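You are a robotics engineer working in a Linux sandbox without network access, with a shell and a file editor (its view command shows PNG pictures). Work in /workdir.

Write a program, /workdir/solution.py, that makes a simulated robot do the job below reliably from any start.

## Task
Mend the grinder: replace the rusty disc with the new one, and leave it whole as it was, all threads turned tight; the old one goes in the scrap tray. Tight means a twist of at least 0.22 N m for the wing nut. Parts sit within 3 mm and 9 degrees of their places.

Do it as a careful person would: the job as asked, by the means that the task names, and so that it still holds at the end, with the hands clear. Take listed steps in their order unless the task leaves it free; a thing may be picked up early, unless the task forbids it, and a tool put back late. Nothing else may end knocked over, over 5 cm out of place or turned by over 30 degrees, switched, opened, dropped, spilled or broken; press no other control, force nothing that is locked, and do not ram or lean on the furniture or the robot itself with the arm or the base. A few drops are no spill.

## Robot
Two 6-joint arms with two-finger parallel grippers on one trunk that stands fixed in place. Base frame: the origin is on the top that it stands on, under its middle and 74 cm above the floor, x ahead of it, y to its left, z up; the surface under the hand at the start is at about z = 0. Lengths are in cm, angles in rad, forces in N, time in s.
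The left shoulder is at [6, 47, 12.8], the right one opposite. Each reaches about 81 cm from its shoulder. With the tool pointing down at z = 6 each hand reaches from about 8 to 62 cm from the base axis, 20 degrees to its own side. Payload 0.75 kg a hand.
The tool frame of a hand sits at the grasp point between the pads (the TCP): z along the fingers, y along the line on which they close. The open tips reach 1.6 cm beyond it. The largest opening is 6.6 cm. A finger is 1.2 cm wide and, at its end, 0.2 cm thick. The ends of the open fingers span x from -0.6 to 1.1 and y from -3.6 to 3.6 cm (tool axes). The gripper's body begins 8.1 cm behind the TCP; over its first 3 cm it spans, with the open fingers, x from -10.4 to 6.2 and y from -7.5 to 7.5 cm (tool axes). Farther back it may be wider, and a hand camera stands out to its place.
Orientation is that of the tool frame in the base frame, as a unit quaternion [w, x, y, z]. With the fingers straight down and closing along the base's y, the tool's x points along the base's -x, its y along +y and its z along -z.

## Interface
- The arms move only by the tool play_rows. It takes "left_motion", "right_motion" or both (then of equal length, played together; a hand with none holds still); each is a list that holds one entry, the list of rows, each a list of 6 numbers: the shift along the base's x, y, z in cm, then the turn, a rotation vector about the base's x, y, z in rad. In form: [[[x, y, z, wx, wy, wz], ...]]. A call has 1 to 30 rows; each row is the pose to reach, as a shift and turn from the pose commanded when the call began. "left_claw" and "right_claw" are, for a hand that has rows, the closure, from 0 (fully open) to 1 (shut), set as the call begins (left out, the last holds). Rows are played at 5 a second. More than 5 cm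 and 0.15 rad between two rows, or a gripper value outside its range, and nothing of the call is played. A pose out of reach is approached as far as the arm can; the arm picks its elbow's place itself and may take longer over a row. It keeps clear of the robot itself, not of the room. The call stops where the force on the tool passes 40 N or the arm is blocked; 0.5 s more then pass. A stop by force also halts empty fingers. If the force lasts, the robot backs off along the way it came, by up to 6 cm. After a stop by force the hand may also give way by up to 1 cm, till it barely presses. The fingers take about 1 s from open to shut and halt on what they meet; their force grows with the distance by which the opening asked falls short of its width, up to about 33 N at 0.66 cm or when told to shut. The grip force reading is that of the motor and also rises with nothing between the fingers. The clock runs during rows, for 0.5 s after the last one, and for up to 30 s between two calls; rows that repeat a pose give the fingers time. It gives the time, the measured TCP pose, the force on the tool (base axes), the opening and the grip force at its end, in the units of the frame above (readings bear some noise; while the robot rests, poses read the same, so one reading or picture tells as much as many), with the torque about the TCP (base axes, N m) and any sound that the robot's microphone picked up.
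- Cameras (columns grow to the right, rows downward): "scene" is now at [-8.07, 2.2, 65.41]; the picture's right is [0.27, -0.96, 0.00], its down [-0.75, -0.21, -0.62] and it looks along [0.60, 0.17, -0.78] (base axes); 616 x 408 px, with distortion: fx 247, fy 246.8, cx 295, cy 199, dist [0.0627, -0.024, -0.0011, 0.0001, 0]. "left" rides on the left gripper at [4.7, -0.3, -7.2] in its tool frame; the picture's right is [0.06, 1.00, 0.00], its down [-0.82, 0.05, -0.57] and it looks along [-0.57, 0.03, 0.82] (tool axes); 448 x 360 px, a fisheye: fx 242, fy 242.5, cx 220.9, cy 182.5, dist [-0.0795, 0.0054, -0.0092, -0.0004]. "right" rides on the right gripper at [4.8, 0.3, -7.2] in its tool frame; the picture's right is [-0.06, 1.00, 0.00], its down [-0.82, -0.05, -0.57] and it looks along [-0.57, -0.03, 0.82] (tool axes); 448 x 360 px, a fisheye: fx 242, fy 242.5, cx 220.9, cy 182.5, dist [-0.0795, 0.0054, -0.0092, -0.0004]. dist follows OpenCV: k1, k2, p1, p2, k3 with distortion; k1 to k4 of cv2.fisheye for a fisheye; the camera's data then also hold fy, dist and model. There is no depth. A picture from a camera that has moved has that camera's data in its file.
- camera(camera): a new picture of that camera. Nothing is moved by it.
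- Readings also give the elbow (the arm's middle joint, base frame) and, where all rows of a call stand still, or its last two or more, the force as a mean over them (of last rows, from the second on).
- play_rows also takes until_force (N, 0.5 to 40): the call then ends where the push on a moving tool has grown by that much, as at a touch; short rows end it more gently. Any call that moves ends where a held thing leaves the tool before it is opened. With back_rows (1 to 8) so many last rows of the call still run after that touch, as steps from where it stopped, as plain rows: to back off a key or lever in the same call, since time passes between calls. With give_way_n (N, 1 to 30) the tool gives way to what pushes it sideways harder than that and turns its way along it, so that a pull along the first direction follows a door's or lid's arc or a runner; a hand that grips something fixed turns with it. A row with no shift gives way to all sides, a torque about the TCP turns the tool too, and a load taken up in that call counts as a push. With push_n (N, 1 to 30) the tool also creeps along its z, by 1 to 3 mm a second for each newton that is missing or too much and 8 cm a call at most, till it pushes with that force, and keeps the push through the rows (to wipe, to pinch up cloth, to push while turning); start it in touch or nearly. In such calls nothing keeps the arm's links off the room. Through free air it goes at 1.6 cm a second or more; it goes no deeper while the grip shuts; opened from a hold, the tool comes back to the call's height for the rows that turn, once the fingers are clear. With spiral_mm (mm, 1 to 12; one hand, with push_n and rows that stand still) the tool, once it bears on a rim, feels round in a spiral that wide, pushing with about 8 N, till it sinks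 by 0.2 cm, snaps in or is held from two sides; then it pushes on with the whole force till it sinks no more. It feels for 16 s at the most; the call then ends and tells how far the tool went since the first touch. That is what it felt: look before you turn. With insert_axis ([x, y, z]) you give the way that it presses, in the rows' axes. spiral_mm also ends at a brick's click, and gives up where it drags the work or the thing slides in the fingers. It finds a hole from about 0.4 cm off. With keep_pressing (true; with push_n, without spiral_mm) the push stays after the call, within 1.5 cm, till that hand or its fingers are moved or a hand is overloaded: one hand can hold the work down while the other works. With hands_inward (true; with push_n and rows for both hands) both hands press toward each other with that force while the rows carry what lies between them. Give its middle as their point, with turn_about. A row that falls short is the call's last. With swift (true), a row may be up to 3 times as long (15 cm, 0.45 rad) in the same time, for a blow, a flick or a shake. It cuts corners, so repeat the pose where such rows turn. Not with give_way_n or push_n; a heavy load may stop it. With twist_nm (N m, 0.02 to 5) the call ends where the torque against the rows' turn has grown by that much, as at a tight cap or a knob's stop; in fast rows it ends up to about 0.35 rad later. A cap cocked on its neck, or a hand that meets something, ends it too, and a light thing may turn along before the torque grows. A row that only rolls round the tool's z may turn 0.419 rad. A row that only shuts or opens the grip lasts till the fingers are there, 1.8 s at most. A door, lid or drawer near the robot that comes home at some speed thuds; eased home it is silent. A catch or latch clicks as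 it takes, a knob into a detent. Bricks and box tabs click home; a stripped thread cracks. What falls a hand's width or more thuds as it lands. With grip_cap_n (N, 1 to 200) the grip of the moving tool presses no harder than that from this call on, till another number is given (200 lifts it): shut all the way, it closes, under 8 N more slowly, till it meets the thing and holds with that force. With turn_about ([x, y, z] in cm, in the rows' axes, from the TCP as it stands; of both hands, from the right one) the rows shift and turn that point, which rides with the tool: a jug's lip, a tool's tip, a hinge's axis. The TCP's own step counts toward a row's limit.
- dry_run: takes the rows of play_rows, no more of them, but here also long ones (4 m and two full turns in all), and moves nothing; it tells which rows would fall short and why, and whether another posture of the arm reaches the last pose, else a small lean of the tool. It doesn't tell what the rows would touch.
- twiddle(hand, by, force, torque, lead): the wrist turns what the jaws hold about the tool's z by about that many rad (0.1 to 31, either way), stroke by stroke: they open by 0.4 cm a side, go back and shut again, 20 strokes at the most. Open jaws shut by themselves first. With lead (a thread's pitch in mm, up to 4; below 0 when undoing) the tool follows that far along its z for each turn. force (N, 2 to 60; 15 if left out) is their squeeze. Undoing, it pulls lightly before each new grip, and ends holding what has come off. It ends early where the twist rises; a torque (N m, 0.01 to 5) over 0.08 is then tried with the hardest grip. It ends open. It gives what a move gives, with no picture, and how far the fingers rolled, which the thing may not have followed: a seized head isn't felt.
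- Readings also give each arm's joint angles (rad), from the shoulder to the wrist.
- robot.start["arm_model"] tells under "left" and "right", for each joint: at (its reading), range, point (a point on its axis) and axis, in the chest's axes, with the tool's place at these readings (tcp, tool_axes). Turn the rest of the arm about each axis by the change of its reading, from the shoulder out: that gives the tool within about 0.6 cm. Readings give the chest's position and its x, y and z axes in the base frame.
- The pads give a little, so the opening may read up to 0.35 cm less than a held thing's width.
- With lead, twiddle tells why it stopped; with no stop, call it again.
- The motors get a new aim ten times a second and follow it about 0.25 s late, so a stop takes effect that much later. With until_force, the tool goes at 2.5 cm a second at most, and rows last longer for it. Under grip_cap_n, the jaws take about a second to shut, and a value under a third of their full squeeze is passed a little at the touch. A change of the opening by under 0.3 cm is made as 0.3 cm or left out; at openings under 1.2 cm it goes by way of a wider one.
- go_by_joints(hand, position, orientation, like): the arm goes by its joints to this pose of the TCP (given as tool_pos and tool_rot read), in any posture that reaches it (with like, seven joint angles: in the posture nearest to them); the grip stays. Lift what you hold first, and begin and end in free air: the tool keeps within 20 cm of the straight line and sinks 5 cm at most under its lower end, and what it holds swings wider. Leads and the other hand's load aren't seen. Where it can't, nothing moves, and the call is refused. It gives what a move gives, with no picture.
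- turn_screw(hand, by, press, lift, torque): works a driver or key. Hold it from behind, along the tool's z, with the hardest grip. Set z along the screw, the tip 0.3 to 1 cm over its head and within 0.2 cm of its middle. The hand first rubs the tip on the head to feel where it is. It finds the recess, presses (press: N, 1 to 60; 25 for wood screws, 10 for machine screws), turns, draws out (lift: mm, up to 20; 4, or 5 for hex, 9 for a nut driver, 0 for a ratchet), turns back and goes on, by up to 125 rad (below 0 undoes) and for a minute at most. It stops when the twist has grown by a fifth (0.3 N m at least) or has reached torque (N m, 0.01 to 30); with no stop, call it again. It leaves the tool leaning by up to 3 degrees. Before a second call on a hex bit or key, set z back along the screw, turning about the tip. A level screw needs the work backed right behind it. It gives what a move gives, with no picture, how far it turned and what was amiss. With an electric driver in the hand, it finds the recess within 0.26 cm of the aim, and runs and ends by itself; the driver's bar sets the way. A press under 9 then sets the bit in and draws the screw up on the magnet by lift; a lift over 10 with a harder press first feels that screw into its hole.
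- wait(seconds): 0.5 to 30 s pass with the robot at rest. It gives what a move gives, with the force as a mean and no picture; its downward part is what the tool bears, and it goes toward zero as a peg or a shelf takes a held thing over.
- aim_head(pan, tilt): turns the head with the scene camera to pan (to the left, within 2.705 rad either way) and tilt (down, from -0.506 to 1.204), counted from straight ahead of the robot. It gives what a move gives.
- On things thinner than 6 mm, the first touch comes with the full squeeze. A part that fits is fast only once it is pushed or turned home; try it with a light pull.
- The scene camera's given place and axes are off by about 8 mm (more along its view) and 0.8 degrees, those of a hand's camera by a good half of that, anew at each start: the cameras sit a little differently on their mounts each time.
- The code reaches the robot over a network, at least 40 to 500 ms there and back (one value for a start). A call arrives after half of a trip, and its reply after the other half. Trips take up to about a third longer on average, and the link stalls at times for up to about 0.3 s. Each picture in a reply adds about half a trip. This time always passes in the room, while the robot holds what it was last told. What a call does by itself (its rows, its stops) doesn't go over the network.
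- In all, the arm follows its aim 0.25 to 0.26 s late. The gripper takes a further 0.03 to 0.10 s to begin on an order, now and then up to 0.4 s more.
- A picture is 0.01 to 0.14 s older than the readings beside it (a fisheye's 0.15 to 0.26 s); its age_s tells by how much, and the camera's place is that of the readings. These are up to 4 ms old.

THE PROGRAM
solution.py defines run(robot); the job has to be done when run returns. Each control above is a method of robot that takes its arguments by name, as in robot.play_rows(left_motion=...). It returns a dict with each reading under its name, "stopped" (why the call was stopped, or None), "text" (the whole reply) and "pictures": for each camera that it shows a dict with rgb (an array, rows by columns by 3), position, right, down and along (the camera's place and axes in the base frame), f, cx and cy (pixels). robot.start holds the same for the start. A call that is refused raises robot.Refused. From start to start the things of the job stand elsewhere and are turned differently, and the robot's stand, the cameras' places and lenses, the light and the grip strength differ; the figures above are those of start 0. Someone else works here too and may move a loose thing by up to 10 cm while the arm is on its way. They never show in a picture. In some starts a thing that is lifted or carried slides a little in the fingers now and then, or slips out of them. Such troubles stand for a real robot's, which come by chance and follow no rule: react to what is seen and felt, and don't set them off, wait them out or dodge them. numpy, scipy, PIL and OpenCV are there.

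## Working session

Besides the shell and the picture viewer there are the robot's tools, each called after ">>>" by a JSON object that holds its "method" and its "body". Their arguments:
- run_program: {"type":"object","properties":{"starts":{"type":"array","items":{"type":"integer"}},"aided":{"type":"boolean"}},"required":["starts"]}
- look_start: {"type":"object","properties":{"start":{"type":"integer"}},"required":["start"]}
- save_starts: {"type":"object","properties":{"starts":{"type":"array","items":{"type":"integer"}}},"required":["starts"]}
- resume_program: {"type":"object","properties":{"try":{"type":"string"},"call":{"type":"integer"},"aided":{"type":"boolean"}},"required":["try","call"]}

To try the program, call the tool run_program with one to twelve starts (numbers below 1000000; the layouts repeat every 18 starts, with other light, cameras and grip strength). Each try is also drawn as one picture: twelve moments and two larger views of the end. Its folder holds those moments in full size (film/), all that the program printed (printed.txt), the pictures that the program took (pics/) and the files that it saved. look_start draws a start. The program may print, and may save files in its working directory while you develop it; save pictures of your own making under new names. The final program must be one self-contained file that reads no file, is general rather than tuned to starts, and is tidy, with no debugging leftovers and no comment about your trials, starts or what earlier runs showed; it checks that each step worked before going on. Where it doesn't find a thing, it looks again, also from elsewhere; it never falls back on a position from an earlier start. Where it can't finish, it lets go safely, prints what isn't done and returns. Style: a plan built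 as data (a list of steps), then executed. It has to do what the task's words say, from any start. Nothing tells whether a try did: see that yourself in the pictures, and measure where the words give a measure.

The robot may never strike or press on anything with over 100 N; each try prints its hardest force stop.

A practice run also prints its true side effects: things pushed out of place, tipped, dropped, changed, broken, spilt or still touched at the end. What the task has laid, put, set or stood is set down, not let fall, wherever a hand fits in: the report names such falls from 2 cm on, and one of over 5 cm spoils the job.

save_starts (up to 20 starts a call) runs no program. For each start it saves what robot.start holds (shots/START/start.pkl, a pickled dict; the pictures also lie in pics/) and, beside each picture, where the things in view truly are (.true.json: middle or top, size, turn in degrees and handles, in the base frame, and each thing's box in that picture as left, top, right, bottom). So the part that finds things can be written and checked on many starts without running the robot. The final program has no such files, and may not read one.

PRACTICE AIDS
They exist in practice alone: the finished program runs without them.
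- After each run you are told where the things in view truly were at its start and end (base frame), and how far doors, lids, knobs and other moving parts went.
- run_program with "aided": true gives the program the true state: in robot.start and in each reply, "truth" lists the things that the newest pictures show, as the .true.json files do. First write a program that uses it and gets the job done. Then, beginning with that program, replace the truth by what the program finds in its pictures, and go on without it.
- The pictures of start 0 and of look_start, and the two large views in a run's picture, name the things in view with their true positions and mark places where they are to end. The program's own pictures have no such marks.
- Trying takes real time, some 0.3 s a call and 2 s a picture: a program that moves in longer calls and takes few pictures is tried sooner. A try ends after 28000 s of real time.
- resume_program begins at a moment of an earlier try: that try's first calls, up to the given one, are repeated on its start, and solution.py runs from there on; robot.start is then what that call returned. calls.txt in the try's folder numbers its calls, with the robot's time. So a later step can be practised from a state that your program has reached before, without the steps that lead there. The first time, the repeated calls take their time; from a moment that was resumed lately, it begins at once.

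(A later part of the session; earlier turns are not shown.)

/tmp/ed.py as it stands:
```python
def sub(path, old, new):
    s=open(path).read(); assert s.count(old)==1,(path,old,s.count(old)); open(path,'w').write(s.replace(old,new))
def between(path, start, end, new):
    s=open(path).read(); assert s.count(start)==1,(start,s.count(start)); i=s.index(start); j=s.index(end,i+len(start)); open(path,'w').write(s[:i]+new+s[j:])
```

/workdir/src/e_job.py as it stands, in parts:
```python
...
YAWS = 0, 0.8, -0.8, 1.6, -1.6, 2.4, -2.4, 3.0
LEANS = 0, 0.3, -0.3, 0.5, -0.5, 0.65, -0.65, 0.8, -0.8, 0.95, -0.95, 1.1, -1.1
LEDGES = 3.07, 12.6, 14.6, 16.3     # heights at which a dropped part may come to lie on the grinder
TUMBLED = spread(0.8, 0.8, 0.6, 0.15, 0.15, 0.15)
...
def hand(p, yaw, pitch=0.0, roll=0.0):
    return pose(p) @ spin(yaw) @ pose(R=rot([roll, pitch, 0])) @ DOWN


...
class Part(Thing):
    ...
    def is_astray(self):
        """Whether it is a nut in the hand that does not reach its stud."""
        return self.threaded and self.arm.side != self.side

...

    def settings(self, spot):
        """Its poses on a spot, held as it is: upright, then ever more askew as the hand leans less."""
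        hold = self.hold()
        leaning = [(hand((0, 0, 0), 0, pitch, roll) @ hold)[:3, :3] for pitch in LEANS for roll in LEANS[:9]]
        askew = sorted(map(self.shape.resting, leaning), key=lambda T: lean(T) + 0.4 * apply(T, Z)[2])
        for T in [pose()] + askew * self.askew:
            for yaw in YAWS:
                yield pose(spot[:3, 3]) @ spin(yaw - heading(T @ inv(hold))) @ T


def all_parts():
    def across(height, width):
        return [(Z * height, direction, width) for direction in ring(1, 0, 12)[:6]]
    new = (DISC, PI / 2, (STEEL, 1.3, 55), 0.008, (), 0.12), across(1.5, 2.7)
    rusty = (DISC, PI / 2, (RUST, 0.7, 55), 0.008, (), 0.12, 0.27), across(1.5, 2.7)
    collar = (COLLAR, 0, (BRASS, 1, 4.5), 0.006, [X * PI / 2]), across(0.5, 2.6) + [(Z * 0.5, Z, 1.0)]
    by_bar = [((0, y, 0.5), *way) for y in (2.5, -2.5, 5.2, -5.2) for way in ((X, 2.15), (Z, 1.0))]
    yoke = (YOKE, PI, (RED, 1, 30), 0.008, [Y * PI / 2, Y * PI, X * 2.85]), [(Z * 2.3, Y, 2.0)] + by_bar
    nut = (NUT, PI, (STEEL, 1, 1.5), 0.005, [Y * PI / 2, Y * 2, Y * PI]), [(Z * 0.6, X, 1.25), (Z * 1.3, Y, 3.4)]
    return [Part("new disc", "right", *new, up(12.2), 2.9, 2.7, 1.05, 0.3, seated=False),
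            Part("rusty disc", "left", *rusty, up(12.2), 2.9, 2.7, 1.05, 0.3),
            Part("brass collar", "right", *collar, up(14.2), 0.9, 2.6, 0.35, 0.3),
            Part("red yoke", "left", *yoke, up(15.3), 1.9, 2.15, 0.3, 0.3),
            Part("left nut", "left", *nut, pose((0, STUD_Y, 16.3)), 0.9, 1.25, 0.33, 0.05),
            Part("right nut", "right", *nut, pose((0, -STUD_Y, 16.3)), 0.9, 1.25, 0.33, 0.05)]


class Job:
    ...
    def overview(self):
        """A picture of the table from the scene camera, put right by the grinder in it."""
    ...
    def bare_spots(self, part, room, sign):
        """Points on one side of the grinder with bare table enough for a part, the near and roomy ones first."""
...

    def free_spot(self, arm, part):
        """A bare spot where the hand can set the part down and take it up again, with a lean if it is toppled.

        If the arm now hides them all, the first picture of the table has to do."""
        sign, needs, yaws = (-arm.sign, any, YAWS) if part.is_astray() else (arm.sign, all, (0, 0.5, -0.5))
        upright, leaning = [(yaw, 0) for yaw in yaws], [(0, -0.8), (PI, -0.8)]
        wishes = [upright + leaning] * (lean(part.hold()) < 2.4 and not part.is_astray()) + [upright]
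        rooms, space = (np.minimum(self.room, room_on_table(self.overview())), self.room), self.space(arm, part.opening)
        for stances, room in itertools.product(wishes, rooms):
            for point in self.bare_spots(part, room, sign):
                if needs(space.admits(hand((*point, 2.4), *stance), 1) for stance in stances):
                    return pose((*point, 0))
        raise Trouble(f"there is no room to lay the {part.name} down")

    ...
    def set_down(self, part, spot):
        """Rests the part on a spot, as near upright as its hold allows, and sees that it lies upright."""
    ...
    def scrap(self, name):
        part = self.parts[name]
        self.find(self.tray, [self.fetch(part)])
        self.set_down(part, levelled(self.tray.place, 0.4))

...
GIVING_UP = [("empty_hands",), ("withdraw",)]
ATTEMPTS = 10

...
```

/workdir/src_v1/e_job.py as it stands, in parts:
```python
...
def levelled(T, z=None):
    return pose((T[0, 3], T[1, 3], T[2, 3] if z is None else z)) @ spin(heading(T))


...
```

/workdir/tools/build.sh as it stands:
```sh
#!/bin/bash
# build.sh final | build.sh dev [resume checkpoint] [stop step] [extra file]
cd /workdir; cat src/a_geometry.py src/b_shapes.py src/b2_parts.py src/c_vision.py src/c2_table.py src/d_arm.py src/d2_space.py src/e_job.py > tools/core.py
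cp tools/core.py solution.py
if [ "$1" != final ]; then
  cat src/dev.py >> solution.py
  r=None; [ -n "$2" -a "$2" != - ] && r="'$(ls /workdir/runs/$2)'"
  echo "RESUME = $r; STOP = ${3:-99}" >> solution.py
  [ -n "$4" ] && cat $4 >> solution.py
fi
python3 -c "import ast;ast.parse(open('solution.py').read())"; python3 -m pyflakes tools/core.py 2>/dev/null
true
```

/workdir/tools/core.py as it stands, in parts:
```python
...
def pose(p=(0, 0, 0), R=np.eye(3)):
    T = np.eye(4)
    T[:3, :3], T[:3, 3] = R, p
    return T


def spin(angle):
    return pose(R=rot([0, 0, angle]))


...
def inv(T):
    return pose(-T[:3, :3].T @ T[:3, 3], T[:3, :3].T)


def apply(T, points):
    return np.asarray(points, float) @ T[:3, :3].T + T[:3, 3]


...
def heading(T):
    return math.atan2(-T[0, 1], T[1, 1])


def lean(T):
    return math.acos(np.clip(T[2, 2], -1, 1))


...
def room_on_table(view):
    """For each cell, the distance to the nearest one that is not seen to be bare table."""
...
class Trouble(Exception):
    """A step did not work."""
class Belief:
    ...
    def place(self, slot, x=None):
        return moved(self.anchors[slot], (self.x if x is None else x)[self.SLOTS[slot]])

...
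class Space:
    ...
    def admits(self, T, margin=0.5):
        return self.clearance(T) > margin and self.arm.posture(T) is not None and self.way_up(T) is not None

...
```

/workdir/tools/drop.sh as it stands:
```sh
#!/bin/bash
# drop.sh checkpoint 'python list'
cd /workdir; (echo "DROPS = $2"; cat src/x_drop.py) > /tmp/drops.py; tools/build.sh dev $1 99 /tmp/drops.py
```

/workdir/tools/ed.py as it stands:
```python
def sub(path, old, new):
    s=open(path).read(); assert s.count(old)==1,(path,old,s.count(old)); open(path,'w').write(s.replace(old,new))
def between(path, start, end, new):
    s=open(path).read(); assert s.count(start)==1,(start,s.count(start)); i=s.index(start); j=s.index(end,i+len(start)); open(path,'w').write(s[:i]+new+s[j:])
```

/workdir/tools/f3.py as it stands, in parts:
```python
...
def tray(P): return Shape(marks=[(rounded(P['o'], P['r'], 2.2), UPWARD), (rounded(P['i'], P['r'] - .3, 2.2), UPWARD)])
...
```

```bash
cd /workdir && python3 - <<'E'
import sys; sys.path.insert(0,'tools')
from ed import *
p='src/e_job.py'
sub(p,'''LEANS = 0, 0.3, -0.3, 0.5, -0.5, 0.65, -0.65, 0.8, -0.8, 0.95, -0.95, 1.1, -1.1
''','''LEANS = 0, 0.3, -0.3, 0.5, -0.5, 0.62, -0.62, 0.7, -0.7, 0.8, -0.8, 0.88, -0.88, 1.1, -1.1
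FULL_LEANS = 0.7, -0.88             # how far the hand can lean over the table, toward its motor and toward its camera
''')
between(p,'''    def settings(self, spot):''','''

def all_parts''','''    def lean_wanted(self):
        """The hand's lean that rights it, or failing that, the one by which it is best taken up anew; 0 if upright."""
        def left_over(pitch):
            return lean(hand((0, 0, 0), 0, pitch) @ self.hold())
        righting, opposite = sorted(FULL_LEANS, key=left_over)
        return 0 if left_over(0) < 0.5 else righting if left_over(righting) < 0.6 else opposite

    def settings(self, spot):
        """Its poses on a spot, held as it is: upright, then ever more askew with the hand heading as the spot does."""
        hold = self.hold()
        leaning = [(hand((0, 0, 0), 0, pitch, roll) @ hold)[:3, :3] for pitch in LEANS for roll in LEANS[:11]]
        askew = sorted(map(self.shape.resting, leaning), key=lambda T: lean(T) + 0.4 * apply(T, Z)[2])
        for choice in ([pose()], askew * self.askew):
            for yaw, T in itertools.product(YAWS, choice):
                yield spot @ spin(yaw - heading(T @ inv(hold))) @ T
''')
between(p,'''    def free_spot(self, arm, part):''','''        raise Trouble(f"there is no room to lay''','''    def free_spot(self, arm, part):
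        """A bare spot where the hand can set the part down and take it up again, headed for the lean that it wants.

        If the arm now hides them all, the first picture of the table has to do."""
        sign, needs, yaws = (-arm.sign, any, YAWS) if part.is_astray() else (arm.sign, all, (0, 0.5, -0.5))
        upright, pitch = [(yaw, 0) for yaw in yaws], part.lean_wanted()
        wishes = [[(yaw, pitch), (yaw, 0)] + upright for yaw in YAWS if pitch and not part.is_astray()] + [upright]
        rooms, space = (np.minimum(self.room, room_on_table(self.overview())), self.room), self.space(arm, part.opening)
        for room, stances in itertools.product(rooms, wishes):
            for point in self.bare_spots(part, room, sign):
                if needs(space.admits(hand((*point, 2.4), *stance), 1) for stance in stances):
                    return pose((*point, 0)) @ spin(stances[0][0])
''')
sub(p,'self.set_down(part, levelled(self.tray.place, 0.4))','self.set_down(part, pose((*self.tray.place[:2, 3], 0.4)))')
sub(p,'ATTEMPTS = 10','ATTEMPTS = 14')
E
grep -n "def free_spot" -A16 src/e_job.py
```

```text
545:    def free_spot(self, arm, part):
546-        """A bare spot where the hand can set the part down and take it up again, headed for the lean that it wants.
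547-
548-        If the arm now hides them all, the first picture of the table has to do."""
549-        sign, needs, yaws = (-arm.sign, any, YAWS) if part.is_astray() else (arm.sign, all, (0, 0.5, -0.5))
550-        upright, pitch = [(yaw, 0) for yaw in yaws], part.lean_wanted()
551-        wishes = [[(yaw, pitch), (yaw, 0)] + upright for yaw in YAWS if pitch and not part.is_astray()] + [upright]
552-        rooms, space = (np.minimum(self.room, room_on_table(self.overview())), self.room), self.space(arm, part.opening)
553-        for room, stances in itertools.product(rooms, wishes):
554-            for point in self.bare_spots(part, room, sign):
555-                if needs(space.admits(hand((*point, 2.4), *stance), 1) for stance in stances):
556-                    return pose((*point, 0)) @ spin(stances[0][0])
557-        raise Trouble(f"there is no room to lay the {part.name} down")
558-
559-    def let_go(self, part):
560-        """Takes the weight off the hand, opens the jaws and draws back; gives a picture from there."""
561-        arm, place = part.arm, part.carried()
```

```bash
cd /workdir && python3 - <<'E'
import sys; sys.path.insert(0,'tools')
from ed import *
p='src/e_job.py'
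sub(p,'''        wishes = [[(yaw, pitch), (yaw, 0)] + upright for yaw in YAWS if pitch and not part.is_astray()] + [upright]
''','''        leaning = [[(yaw, pitch), (yaw, 0)] + upright for yaw in YAWS if pitch and not part.is_astray()]
''')
sub(p,'''        for room, stances in itertools.product(rooms, wishes):
''','''        for room, stances in (*itertools.product(rooms, leaning), *itertools.product(rooms, [upright])):
''')
E
tools/build.sh final; python3 tools/lint.py | grep -v "^shadow"
tools/drop.sh 042_start56/cp_182.pkl '[("right nut",(18,-17,5),0,0,1.0),("right nut",(14,-20,5),0,0,-1.0),("right nut",(18,-14,6),0.5,-0.9,0),("left nut",(22,18,5),0,0,-1.0),("left nut",(14,18,12),0,0.5,0.5),("left nut",(28.8,19,5),-1.57,0,1.0)]'
```

```text
unused top ['run']
unused def run
1732 lines
```

>>> {"method": "resume_program", "body": {"try": "042_start56", "call": 182, "aided": true}}

```text
start 56: the program ran to its end; ended at 4696 s after 1174 calls; force stops 1, the hardest at 40 N; side effects: mill scrap was pushed out of place; picture: runs/044_start56/film.png
truly, at the start (base frame, cm): new disc middle [28.3, -20.7, 1.9], turned 169.0 degrees; brass collar middle [22.8, 1.0, 14.7], turned -90.0 degrees; red yoke middle [22.8, 1.0, 16.8], turned -90.0 degrees; wing nut middle [22.8, 7.2, 17.3], turned -90.0 degrees; wing nut middle [22.8, -5.2, 17.3], turned -90.0 degrees; rusty disc middle [22.8, 1.0, 13.2], turned -90.0 degrees; mill scrap top [36.0, 30.2, 0.4], turned -55.0 degrees; masa grinder middle [20.0, 1.0, 8.6], turned -90.0 degrees; spares board middle [34.8, -21.2, 0.5], turned -104.0 degrees; scrap tray middle [36.0, 30.2, 1.1], turned -55.0 degrees; masa grinder leaflet middle [59.6, 41.3, 13.3], turned -90.0 degrees
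truly, at the end (base frame, cm): new disc middle [28.3, -20.7, 1.9], turned 169.0 degrees; brass collar middle [24.0, 1.4, 14.7], turned -99.0 degrees; red yoke middle [24.0, 1.4, 16.8], turned -99.0 degrees; wing nut middle [33.7, 15.3, 1.0], turned 180.0 degrees; wing nut middle [13.8, -16.5, 1.0], turned -1.0 degrees; rusty disc middle [24.0, 1.4, 13.2], turned -99.0 degrees; mill scrap top [2.9, 21.6, 0.4], turned 1.0 degrees; spares board middle [34.8, -21.2, 0.5], turned -104.0 degrees; scrap tray middle [2.9, 21.6, 1.1], turned 1.0 degrees; masa grinder middle [21.2, 1.9, 8.6], turned -99.0 degrees; masa grinder leaflet middle [59.6, 41.3, 13.3], turned -90.0 degrees; pink t-shirt middle [58.6, -37.6, 3.3], its own corners (two of the hem, then the upper outer ends) [[49.3, -39.8, 0.6], [57.9, -41.7, 0.2], [66.4, -44.7, 0.2], [54.7, -28.3, 0.1]], the middle of its top edge [67.5, -34.1, 1.5], 22% lying open
0.6], -10.0, 114)] -> True [([27.6, 16.4, 1.0], 179.0, 0)] 314
fetch_part left nut: the left arm was stopped: stopped in row 6 (left hand): the force on the tool passed its limit at 40 N (the readings are from after the stop); the commanded pose is now the measured one
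fetch_part left nut: the left arm was stopped: stopped in row 6 (left hand): the force on the tool changed by as much as was asked; the commanded pose now lies on the row's line, as far along as the tool got
fetch_part left nut: the left arm was stopped: stopped in row 6 (left hand): the force on the tool changed by as much as was asked; the commanded pose now lies on the row's line, as far along as the tool got
fetch_part left nut: something holds the left arm back
fetch_part left nut: the left arm was stopped: stopped in row 5 (left hand): the force on the tool changed by as much as was asked; the commanded pose now lies on the row's line, as far along as the tool got
fetch_part left nut: the left arm was stopped: stopped in row 5 (left hand): the force on the tool changed by as much as was asked; the commanded pose now lies on the row's line, as far along as the tool got
fetch_part left nut: the left arm was stopped: stopped in row 5 (left hand): the force on the tool changed by as much as was asked; the commanded pose now lies on the row's line, as far along as the tool got
fetch_part left nut: the left arm was stopped: stopped in row 5 (left hand): the force on the tool changed by as much as was asked; the commanded pose now lies on the row's line, as far along as the tool got
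fetch_part left nut: the left arm was stopped: stopped in row 5 (left hand): the force on the tool changed by as much as was asked; the commanded pose now lies on the row's line, as far along as the tool got
fetch_part left nut: the left arm was stopped: stopped in row 5 (left hand): the force on the tool changed by as much as was asked; the commanded pose now lies on the row's line, as far along as the tool got
fetch_part left nut: the jaws did not close on the left nut
fetch_part left nut: something holds the left arm back
lay_aside left nut: the left arm was stopped: stopped in row 9 (left hand): the held thing left the tool; the commanded pose is now the measured one
lay_aside left nut: the left arm was stopped: stopped in row 9 (left hand): the held thing left the tool; the commanded pose is now the measured one
RESULT 1356 left nut [([32.2, 18.6, 0.7], 57.0, 90)] -> True [([33.7, 15.3, 1.0], 180.0, 0)] 1136
```

```bash
cd /workdir && cat runs/044_start56/printed.txt | cut -c1-200 | head -30; grep -n "^>>> DROP\|^DROPPED\|^!!!\|^RESULT" -A1 runs/044_start56/log.txt | grep -v "^--\|> pick_up\|> recover\|> travel" | cut -c1-200 | head -70
```

```text
fetch_part right nut: the right nut is no longer where it was
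fetch_part right nut: the right nut is no longer where it was
fetch_part right nut: the right nut is no longer where it was
fetch_part right nut: the right nut is no longer where it was
fetch_part right nut: the right nut is no longer where it was
fetch_part right nut: the right nut is no longer where it was
fetch_part right nut: the right nut is no longer where it was
fetch_part right nut: the right nut is no longer where it was
fetch_part right nut: the right nut is no longer where it was
fetch_part right nut: the right nut is no longer where it was
fetch_part right nut: the right nut is no longer where it was
fetch_part right nut: the right nut is no longer where it was
fetch_part right nut: the right nut is no longer where it was
fetch_part right nut: the right nut is no longer where it was
RESULT 412 right nut [([17.2, -13.9, 0.7], 56.0, 90)] -> False [([17.2, -13.9, 0.7], 56.0, 90)] 851
fetch_part right nut: the right nut is no longer where it was
fetch_part right nut: the right nut is no longer where it was
fetch_part right nut: the right nut is no longer where it was
fetch_part right nut: the right nut is no longer where it was
fetch_part right nut: the right nut is no longer where it was
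fetch_part right nut: the right nut is no longer where it was
fetch_part right nut: the right nut is no longer where it was
fetch_part right nut: the right nut is no longer where it was
fetch_part right nut: the right nut is no longer where it was
fetch_part right nut: the right nut is no longer where it was
fetch_part right nut: the right nut is no longer where it was
fetch_part right nut: the right nut is no longer where it was
fetch_part right nut: the right nut is no longer where it was
fetch_part right nut: the right nut is no longer where it was
setup right nut the right nut is no longer where it was
1:>>> DROP right nut (18, -17, 5) 0 0 1.0
37:DROPPED [([17.2, -13.9, 0.7], 56.0, 90)]
75:!!! fetch_part right nut: the right nut is no longer where it was
76-    truth [('wing nut', [26.9, 16.2, 1.0], -24.0, 0), ('wing nut', [17.2, -13.9, 0.7], 56.0, 90)]
119:!!! fetch_part right nut: the right nut is no longer where it was
120-    truth [('wing nut', [26.9, 16.2, 1.0], -24.0, 0), ('wing nut', [17.2, -13.9, 0.7], 56.0, 90)]
163:!!! fetch_part right nut: the right nut is no longer where it was
164-    truth [('wing nut', [26.9, 16.2, 1.0], -24.0, 0), ('wing nut', [17.2, -13.9, 0.7], 56.0, 90)]
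209:!!! fetch_part right nut: the right nut is no longer where it was
210-    truth [('wing nut', [26.9, 16.2, 1.0], -24.0, 0), ('wing nut', [17.2, -13.9, 0.7], 56.0, 90)]
253:!!! fetch_part right nut: the right nut is no longer where it was
254-    truth [('wing nut', [26.9, 16.2, 1.0], -24.0, 0), ('wing nut', [17.2, -13.9, 0.7], 56.0, 90)]
293:!!! fetch_part right nut: the right nut is no longer where it was
294-    truth [('wing nut', [26.9, 16.2, 1.0], -24.0, 0), ('wing nut', [17.2, -13.9, 0.7], 56.0, 90)]
337:!!! fetch_part right nut: the right nut is no longer where it was
338-    truth [('wing nut', [26.9, 16.2, 1.0], -24.0, 0), ('wing nut', [17.2, -13.9, 0.7], 56.0, 90)]
381:!!! fetch_part right nut: the right nut is no longer where it was
382-    truth [('wing nut', [26.9, 16.2, 1.0], -24.0, 0), ('wing nut', [17.2, -13.9, 0.7], 56.0, 90)]
427:!!! fetch_part right nut: the right nut is no longer where it was
428-    truth [('wing nut', [26.9, 16.2, 1.0], -24.0, 0), ('wing nut', [17.2, -13.9, 0.7], 56.0, 90)]
471:!!! fetch_part right nut: the right nut is no longer where it was
472-    truth [('wing nut', [26.9, 16.2, 1.0], -24.0, 0), ('wing nut', [17.2, -13.9, 0.7], 56.0, 90)]
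511:!!! fetch_part right nut: the right nut is no longer where it was
512-    truth [('wing nut', [26.9, 16.2, 1.0], -24.0, 0), ('wing nut', [17.2, -13.9, 0.7], 56.0, 90)]
555:!!! fetch_part right nut: the right nut is no longer where it was
556-    truth [('wing nut', [26.9, 16.2, 1.0], -24.0, 0), ('wing nut', [17.2, -13.9, 0.7], 56.0, 90)]
601:!!! fetch_part right nut: the right nut is no longer where it was
602-    truth [('wing nut', [26.9, 16.2, 1.0], -24.0, 0), ('wing nut', [17.2, -13.9, 0.7], 56.0, 90)]
647:!!! fetch_part right nut: the right nut is no longer where it was
648-    truth [('wing nut', [26.9, 16.2, 1.0], -24.0, 0), ('wing nut', [17.2, -13.9, 0.7], 56.0, 90)]
654:RESULT False [([17.2, -13.9, 0.7], 56.0, 90)]
655-=== checkpoint after step 4 call 412
656:>>> DROP right nut (14, -20, 5) 0 0 -1.0
694:!!! fetch_part right nut: the right nut is no longer where it was
695-    truth [('wing nut', [26.9, 16.2, 1.0], -24.0, 0), ('wing nut', [17.2, -13.9, 0.7], 56.0, 90)]
734:!!! fetch_part right nut: the right nut is no longer where it was
735-    truth [('wing nut', [26.9, 16.2, 1.0], -24.0, 0), ('wing nut', [17.2, -13.9, 0.7], 56.0, 90)]
778:!!! fetch_part right nut: the right nut is no longer where it was
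779-    truth [('wing nut', [26.9, 16.2, 1.0], -24.0, 0), ('wing nut', [17.2, -13.9, 0.7], 56.0, 90)]
822:!!! fetch_part right nut: the right nut is no longer where it was
823-    truth [('wing nut', [26.9, 16.2, 1.0], -24.0, 0), ('wing nut', [17.2, -13.9, 0.7], 56.0, 90)]
868:!!! fetch_part right nut: the right nut is no longer where it was
869-    truth [('wing nut', [26.9, 16.2, 1.0], -24.0, 0), ('wing nut', [17.2, -13.9, 0.7], 56.0, 90)]
912:!!! fetch_part right nut: the right nut is no longer where it was
913-    truth [('wing nut', [26.9, 16.2, 1.0], -24.0, 0), ('wing nut', [17.2, -13.9, 0.7], 56.0, 90)]
952:!!! fetch_part right nut: the right nut is no longer where it was
953-    truth [('wing nut', [26.9, 16.2, 1.0], -24.0, 0), ('wing nut', [17.2, -13.9, 0.7], 56.0, 90)]
996:!!! fetch_part right nut: the right nut is no longer where it was
997-    truth [('wing nut', [26.9, 16.2, 1.0], -24.0, 0), ('wing nut', [17.2, -13.9, 0.7], 56.0, 90)]
1040:!!! fetch_part right nut: the right nut is no longer where it was
1041-    truth [('wing nut', [26.9, 16.2, 1.0], -24.0, 0), ('wing nut', [17.2, -13.9, 0.7], 56.0, 90)]
1085:!!! fetch_part right nut: the right nut is no longer where it was
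1086-    truth [('wing nut', [26.9, 16.2, 1.0], -24.0, 0), ('wing nut', [17.2, -13.9, 0.7], 56.0, 90)]
1129:!!! fetch_part right nut: the right nut is no longer where it was
1130-    truth [('wing nut', [26.9, 16.2, 1.0], -24.0, 0), ('wing nut', [17.2, -13.9, 0.7], 56.0, 90)]
1169:!!! fetch_part right nut: the right nut is no longer where it was
1170-    truth [('wing nut', [26.9, 16.2, 1.0], -24.0, 0), ('wing nut', [17.2, -13.9, 0.7], 56.0, 90)]
1213:!!! fetch_part right nut: the right nut is no longer where it was
1214-    truth [('wing nut', [26.9, 16.2, 1.0], -24.0, 0), ('wing nut', [17.2, -13.9, 0.7], 56.0, 90)]
1257:!!! fetch_part right nut: the right nut is no longer where it was
1258-    truth [('wing nut', [26.9, 16.2, 1.0], -24.0, 0), ('wing nut', [17.2, -13.9, 0.7], 56.0, 90)]
1303:!!! setup right nut the right nut is no longer where it was
1304-    truth []
1305:>>> DROP right nut (18, -14, 6) 0.5 -0.9 0
1345:!!! fetch_part right nut: the right nut is no longer where it was
1346-    truth [('wing nut', [26.9, 16.2, 1.0], -24.0, 0), ('wing nut', [17.2, -13.9, 0.7], 56.0, 90)]
1385:!!! fetch_part right nut: the right nut is no longer where it was
1386-    truth [('wing nut', [26.9, 16.2, 1.0], -24.0, 0), ('wing nut', [17.2, -13.9, 0.7], 56.0, 90)]
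1429:!!! fetch_part right nut: the right nut is no longer where it was
1430-    truth [('wing nut', [26.9, 16.2, 1.0], -24.0, 0), ('wing nut', [17.2, -13.9, 0.7], 56.0, 90)]
```

View /workdir/runs/044_start56/film.png

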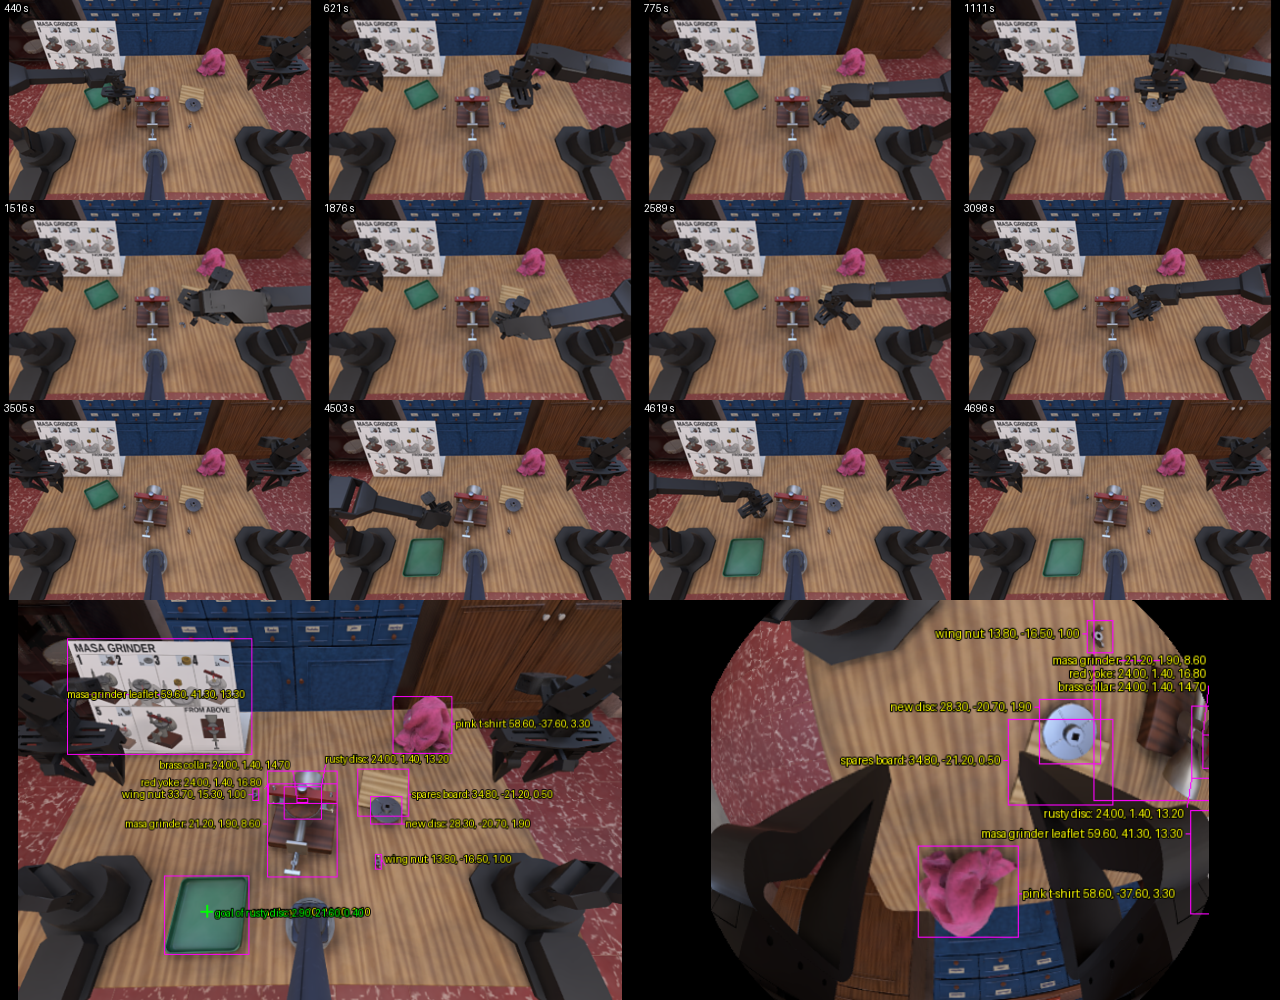

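```bash
cd /workdir && sed -n 60,75p runs/044_start56/log.txt | cut -c1-220;  sed -n 108,119p runs/044_start56/log.txt | cut -c1-220; echo; grep -n "^>>> DROP\|^DROPPED\|^!!!\|^RESULT" runs/044_start56/log.txt | grep -v "no longer" | cut -c1-150
```

```text
   best(F180 at [17.18 -13.92 0.00]) NUT score 0.34 n 171 strain 4.8 step [-0.24 -0.10 0.58 -0.23 -0.27 -140.43] sd [0.02 0.06 0.19 0.96 0.71 0.68] [17.31 -14.15 1.44] lean 0.3 hd 103
   fit NUT score 0.33 n 171 strain 2.6 step [0.07 -0.01 0.63 -0.04 -0.18 2.91] sd [0.01 0.06 0.18 1.01 0.72 0.66] [17.34 -14.20 1.39] lean 0.2 hd 100
> travel  
#207 t529 play r n11 [0.05 -0.37 15.00 -0.00 -0.01 -0.02]  -> [18.08 -15.44 22.84] lean 0.2 hd 0 F [0.50 -0.50 -1.50] Tz 0.01 op 5.0 gf 0.1  
#208 t533 play r n14 [-0.91 1.56 0.12 0.04 0.00 -0.80]  -> [17.34 -13.76 22.97] lean 0.2 hd -46 F [0.70 1.70 0.70] Tz -0.02 op 5.0 gf 0.1  
#209 t536 play r n12 [-0.08 0.24 -15.08 0.00 0.00 0.02]  -> [17.13 -13.93 8.04] lean 0.2 hd -46 F [-0.60 0.00 -0.20] Tz -0.05 op 5.0 gf 0.1  
#210 camera right
   fit NUT score 0.58 n 234 strain 0.9 step [0.08 0.02 -0.03 -0.83 0.12 -0.03] sd [0.09 0.02 0.03 0.60 1.02 1.35] [18.04 -14.50 0.44] lean 89.7 hd 145
> choose_grip  right nut 
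#211 t539 play r n1 [0.00 0.00 0.00 0.00 0.00 0.00] {'grip_cap_n': 200, 'right_claw': 0.21} -> [17.18 -13.93 8.05] lean 0.2 hd -46 F [0.28 0.64 -0.38] Tz 0.01 op 5.3 gf 0.0  
> travel  
#212 t542 play r n12 [-0.55 0.76 -3.12 -0.31 -0.39 0.17]  -> [16.68 -13.42 4.74] lean 28.2 hd -35 F [0.90 -0.10 -0.20] Tz 0.01 op 5.3 gf 0.0  
#213 camera right
   fit NUT score 0.64 n 325 strain 59.9 step [-0.13 -0.08 -0.08 0.48 0.45 -10.98] sd [0.03 0.02 0.04 0.56 0.60 0.66] [18.15 -14.45 0.64] lean 89.4 hd 145
   UPDATE REJECTED
!!! fetch_part right nut: the right nut is no longer where it was
#223 camera right
   fit NUT score 0.73 n 214 strain 16.7 step [-0.56 -0.17 0.30 -3.46 -0.17 -4.85] sd [0.09 0.02 0.01 0.58 0.96 1.24] [18.02 -14.33 0.59] lean 90.0 hd 148
> choose_grip  right nut 
#224 t589 play r n1 [0.00 0.00 0.00 0.00 0.00 0.00] {'grip_cap_n': 200, 'right_claw': 0.21} -> [17.42 -14.23 7.87] lean 0.2 hd 91 F [-0.65 -1.51 -1.26] Tz -0.01 op 5.3 gf 0.0  
> travel  
#225 t593 play r n12 [0.07 -0.36 15.16 -0.00 -0.01 -0.02]  -> [17.37 -14.32 23.13] lean 0.1 hd 92 F [-0.90 -1.70 -0.40] Tz 0.0 op 5.3 gf 0.1  
#226 t600 play r n30 [-0.80 0.89 0.28 0.42 -0.50 -2.11]  -> [16.69 -13.51 22.84] lean 28.5 hd -34 F [-0.50 2.50 -0.50] Tz -0.04 op 5.3 gf 0.1  
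#227 t603 play r n13 [0.00 0.49 -18.48 0.00 0.01 0.03]  -> [16.74 -13.53 4.70] lean 28.8 hd -34 F [-0.80 -1.50 -1.20] Tz 0.02 op 5.3 gf 0.0  
#228 camera right
   fit NUT score 0.65 n 330 strain 51.4 step [-0.23 -0.05 -0.05 2.10 0.68 -9.61] sd [0.03 0.02 0.04 0.55 0.59 0.63] [18.10 -14.46 0.68] lean 89.5 hd 144
   UPDATE REJECTED
!!! fetch_part right nut: the right nut is no longer where it was

1:>>> DROP right nut (18, -17, 5) 0 0 1.0
37:DROPPED [([17.2, -13.9, 0.7], 56.0, 90)]
654:RESULT False [([17.2, -13.9, 0.7], 56.0, 90)]
656:>>> DROP right nut (14, -20, 5) 0 0 -1.0
1305:>>> DROP right nut (18, -14, 6) 0.5 -0.9 0
1888:DROPPED [([19.5, -13.1, 1.0], 27.0, 0)]
1939:RESULT True [([13.8, -16.5, 1.0], -1.0, 0)]
1941:>>> DROP left nut (22, 18, 5) 0 0 -1.0
1971:!!! setup left nut the left arm was stopped: stopped in row 11 (left hand): the held thing left the tool; the commanded pose is now the measured 
1973:>>> DROP left nut (14, 18, 12) 0 0.5 0.5
1983:DROPPED [([21.0, 11.3, 0.6], -10.0, 114)]
2091:!!! fetch_part left nut: the left nut does not lie as it was put
2217:RESULT True [([27.6, 16.4, 1.0], 179.0, 0)]
2219:>>> DROP left nut (28.8, 19, 5) -1.57 0 1.0
2256:DROPPED [([32.2, 18.6, 0.7], 57.0, 90)]
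2318:!!! fetch_part left nut: the left arm was stopped: stopped in row 6 (left hand): the force on the tool passed its limit at 40 N (the readings are
2382:!!! fetch_part left nut: the left arm was stopped: stopped in row 6 (left hand): the force on the tool changed by as much as was asked; the comma
2443:!!! fetch_part left nut: the left arm was stopped: stopped in row 6 (left hand): the force on the tool changed by as much as was asked; the comma
2492:!!! fetch_part left nut: something holds the left arm back
2526:!!! fetch_part left nut: the left arm was stopped: stopped in row 5 (left hand): the force on the tool changed by as much as was asked; the comma
2567:!!! fetch_part left nut: the left arm was stopped: stopped in row 5 (left hand): the force on the tool changed by as much as was asked; the comma
2609:!!! fetch_part left nut: the left arm was stopped: stopped in row 5 (left hand): the force on the tool changed by as much as was asked; the comma
2643:!!! fetch_part left nut: the left arm was stopped: stopped in row 5 (left hand): the force on the tool changed by as much as was asked; the comma
2685:!!! fetch_part left nut: the left arm was stopped: stopped in row 5 (left hand): the force on the tool changed by as much as was asked; the comma
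2718:!!! fetch_part left nut: the left arm was stopped: stopped in row 5 (left hand): the force on the tool changed by as much as was asked; the comma
2768:!!! fetch_part left nut: the jaws did not close on the left nut
2834:!!! fetch_part left nut: something holds the left arm back
3044:!!! lay_aside left nut: the left arm was stopped: stopped in row 9 (left hand): the held thing left the tool; the commanded pose is now the measu
3087:!!! lay_aside left nut: the left arm was stopped: stopped in row 9 (left hand): the held thing left the tool; the commanded pose is now the measu
3143:RESULT True [([33.7, 15.3, 1.0], 180.0, 0)]
```

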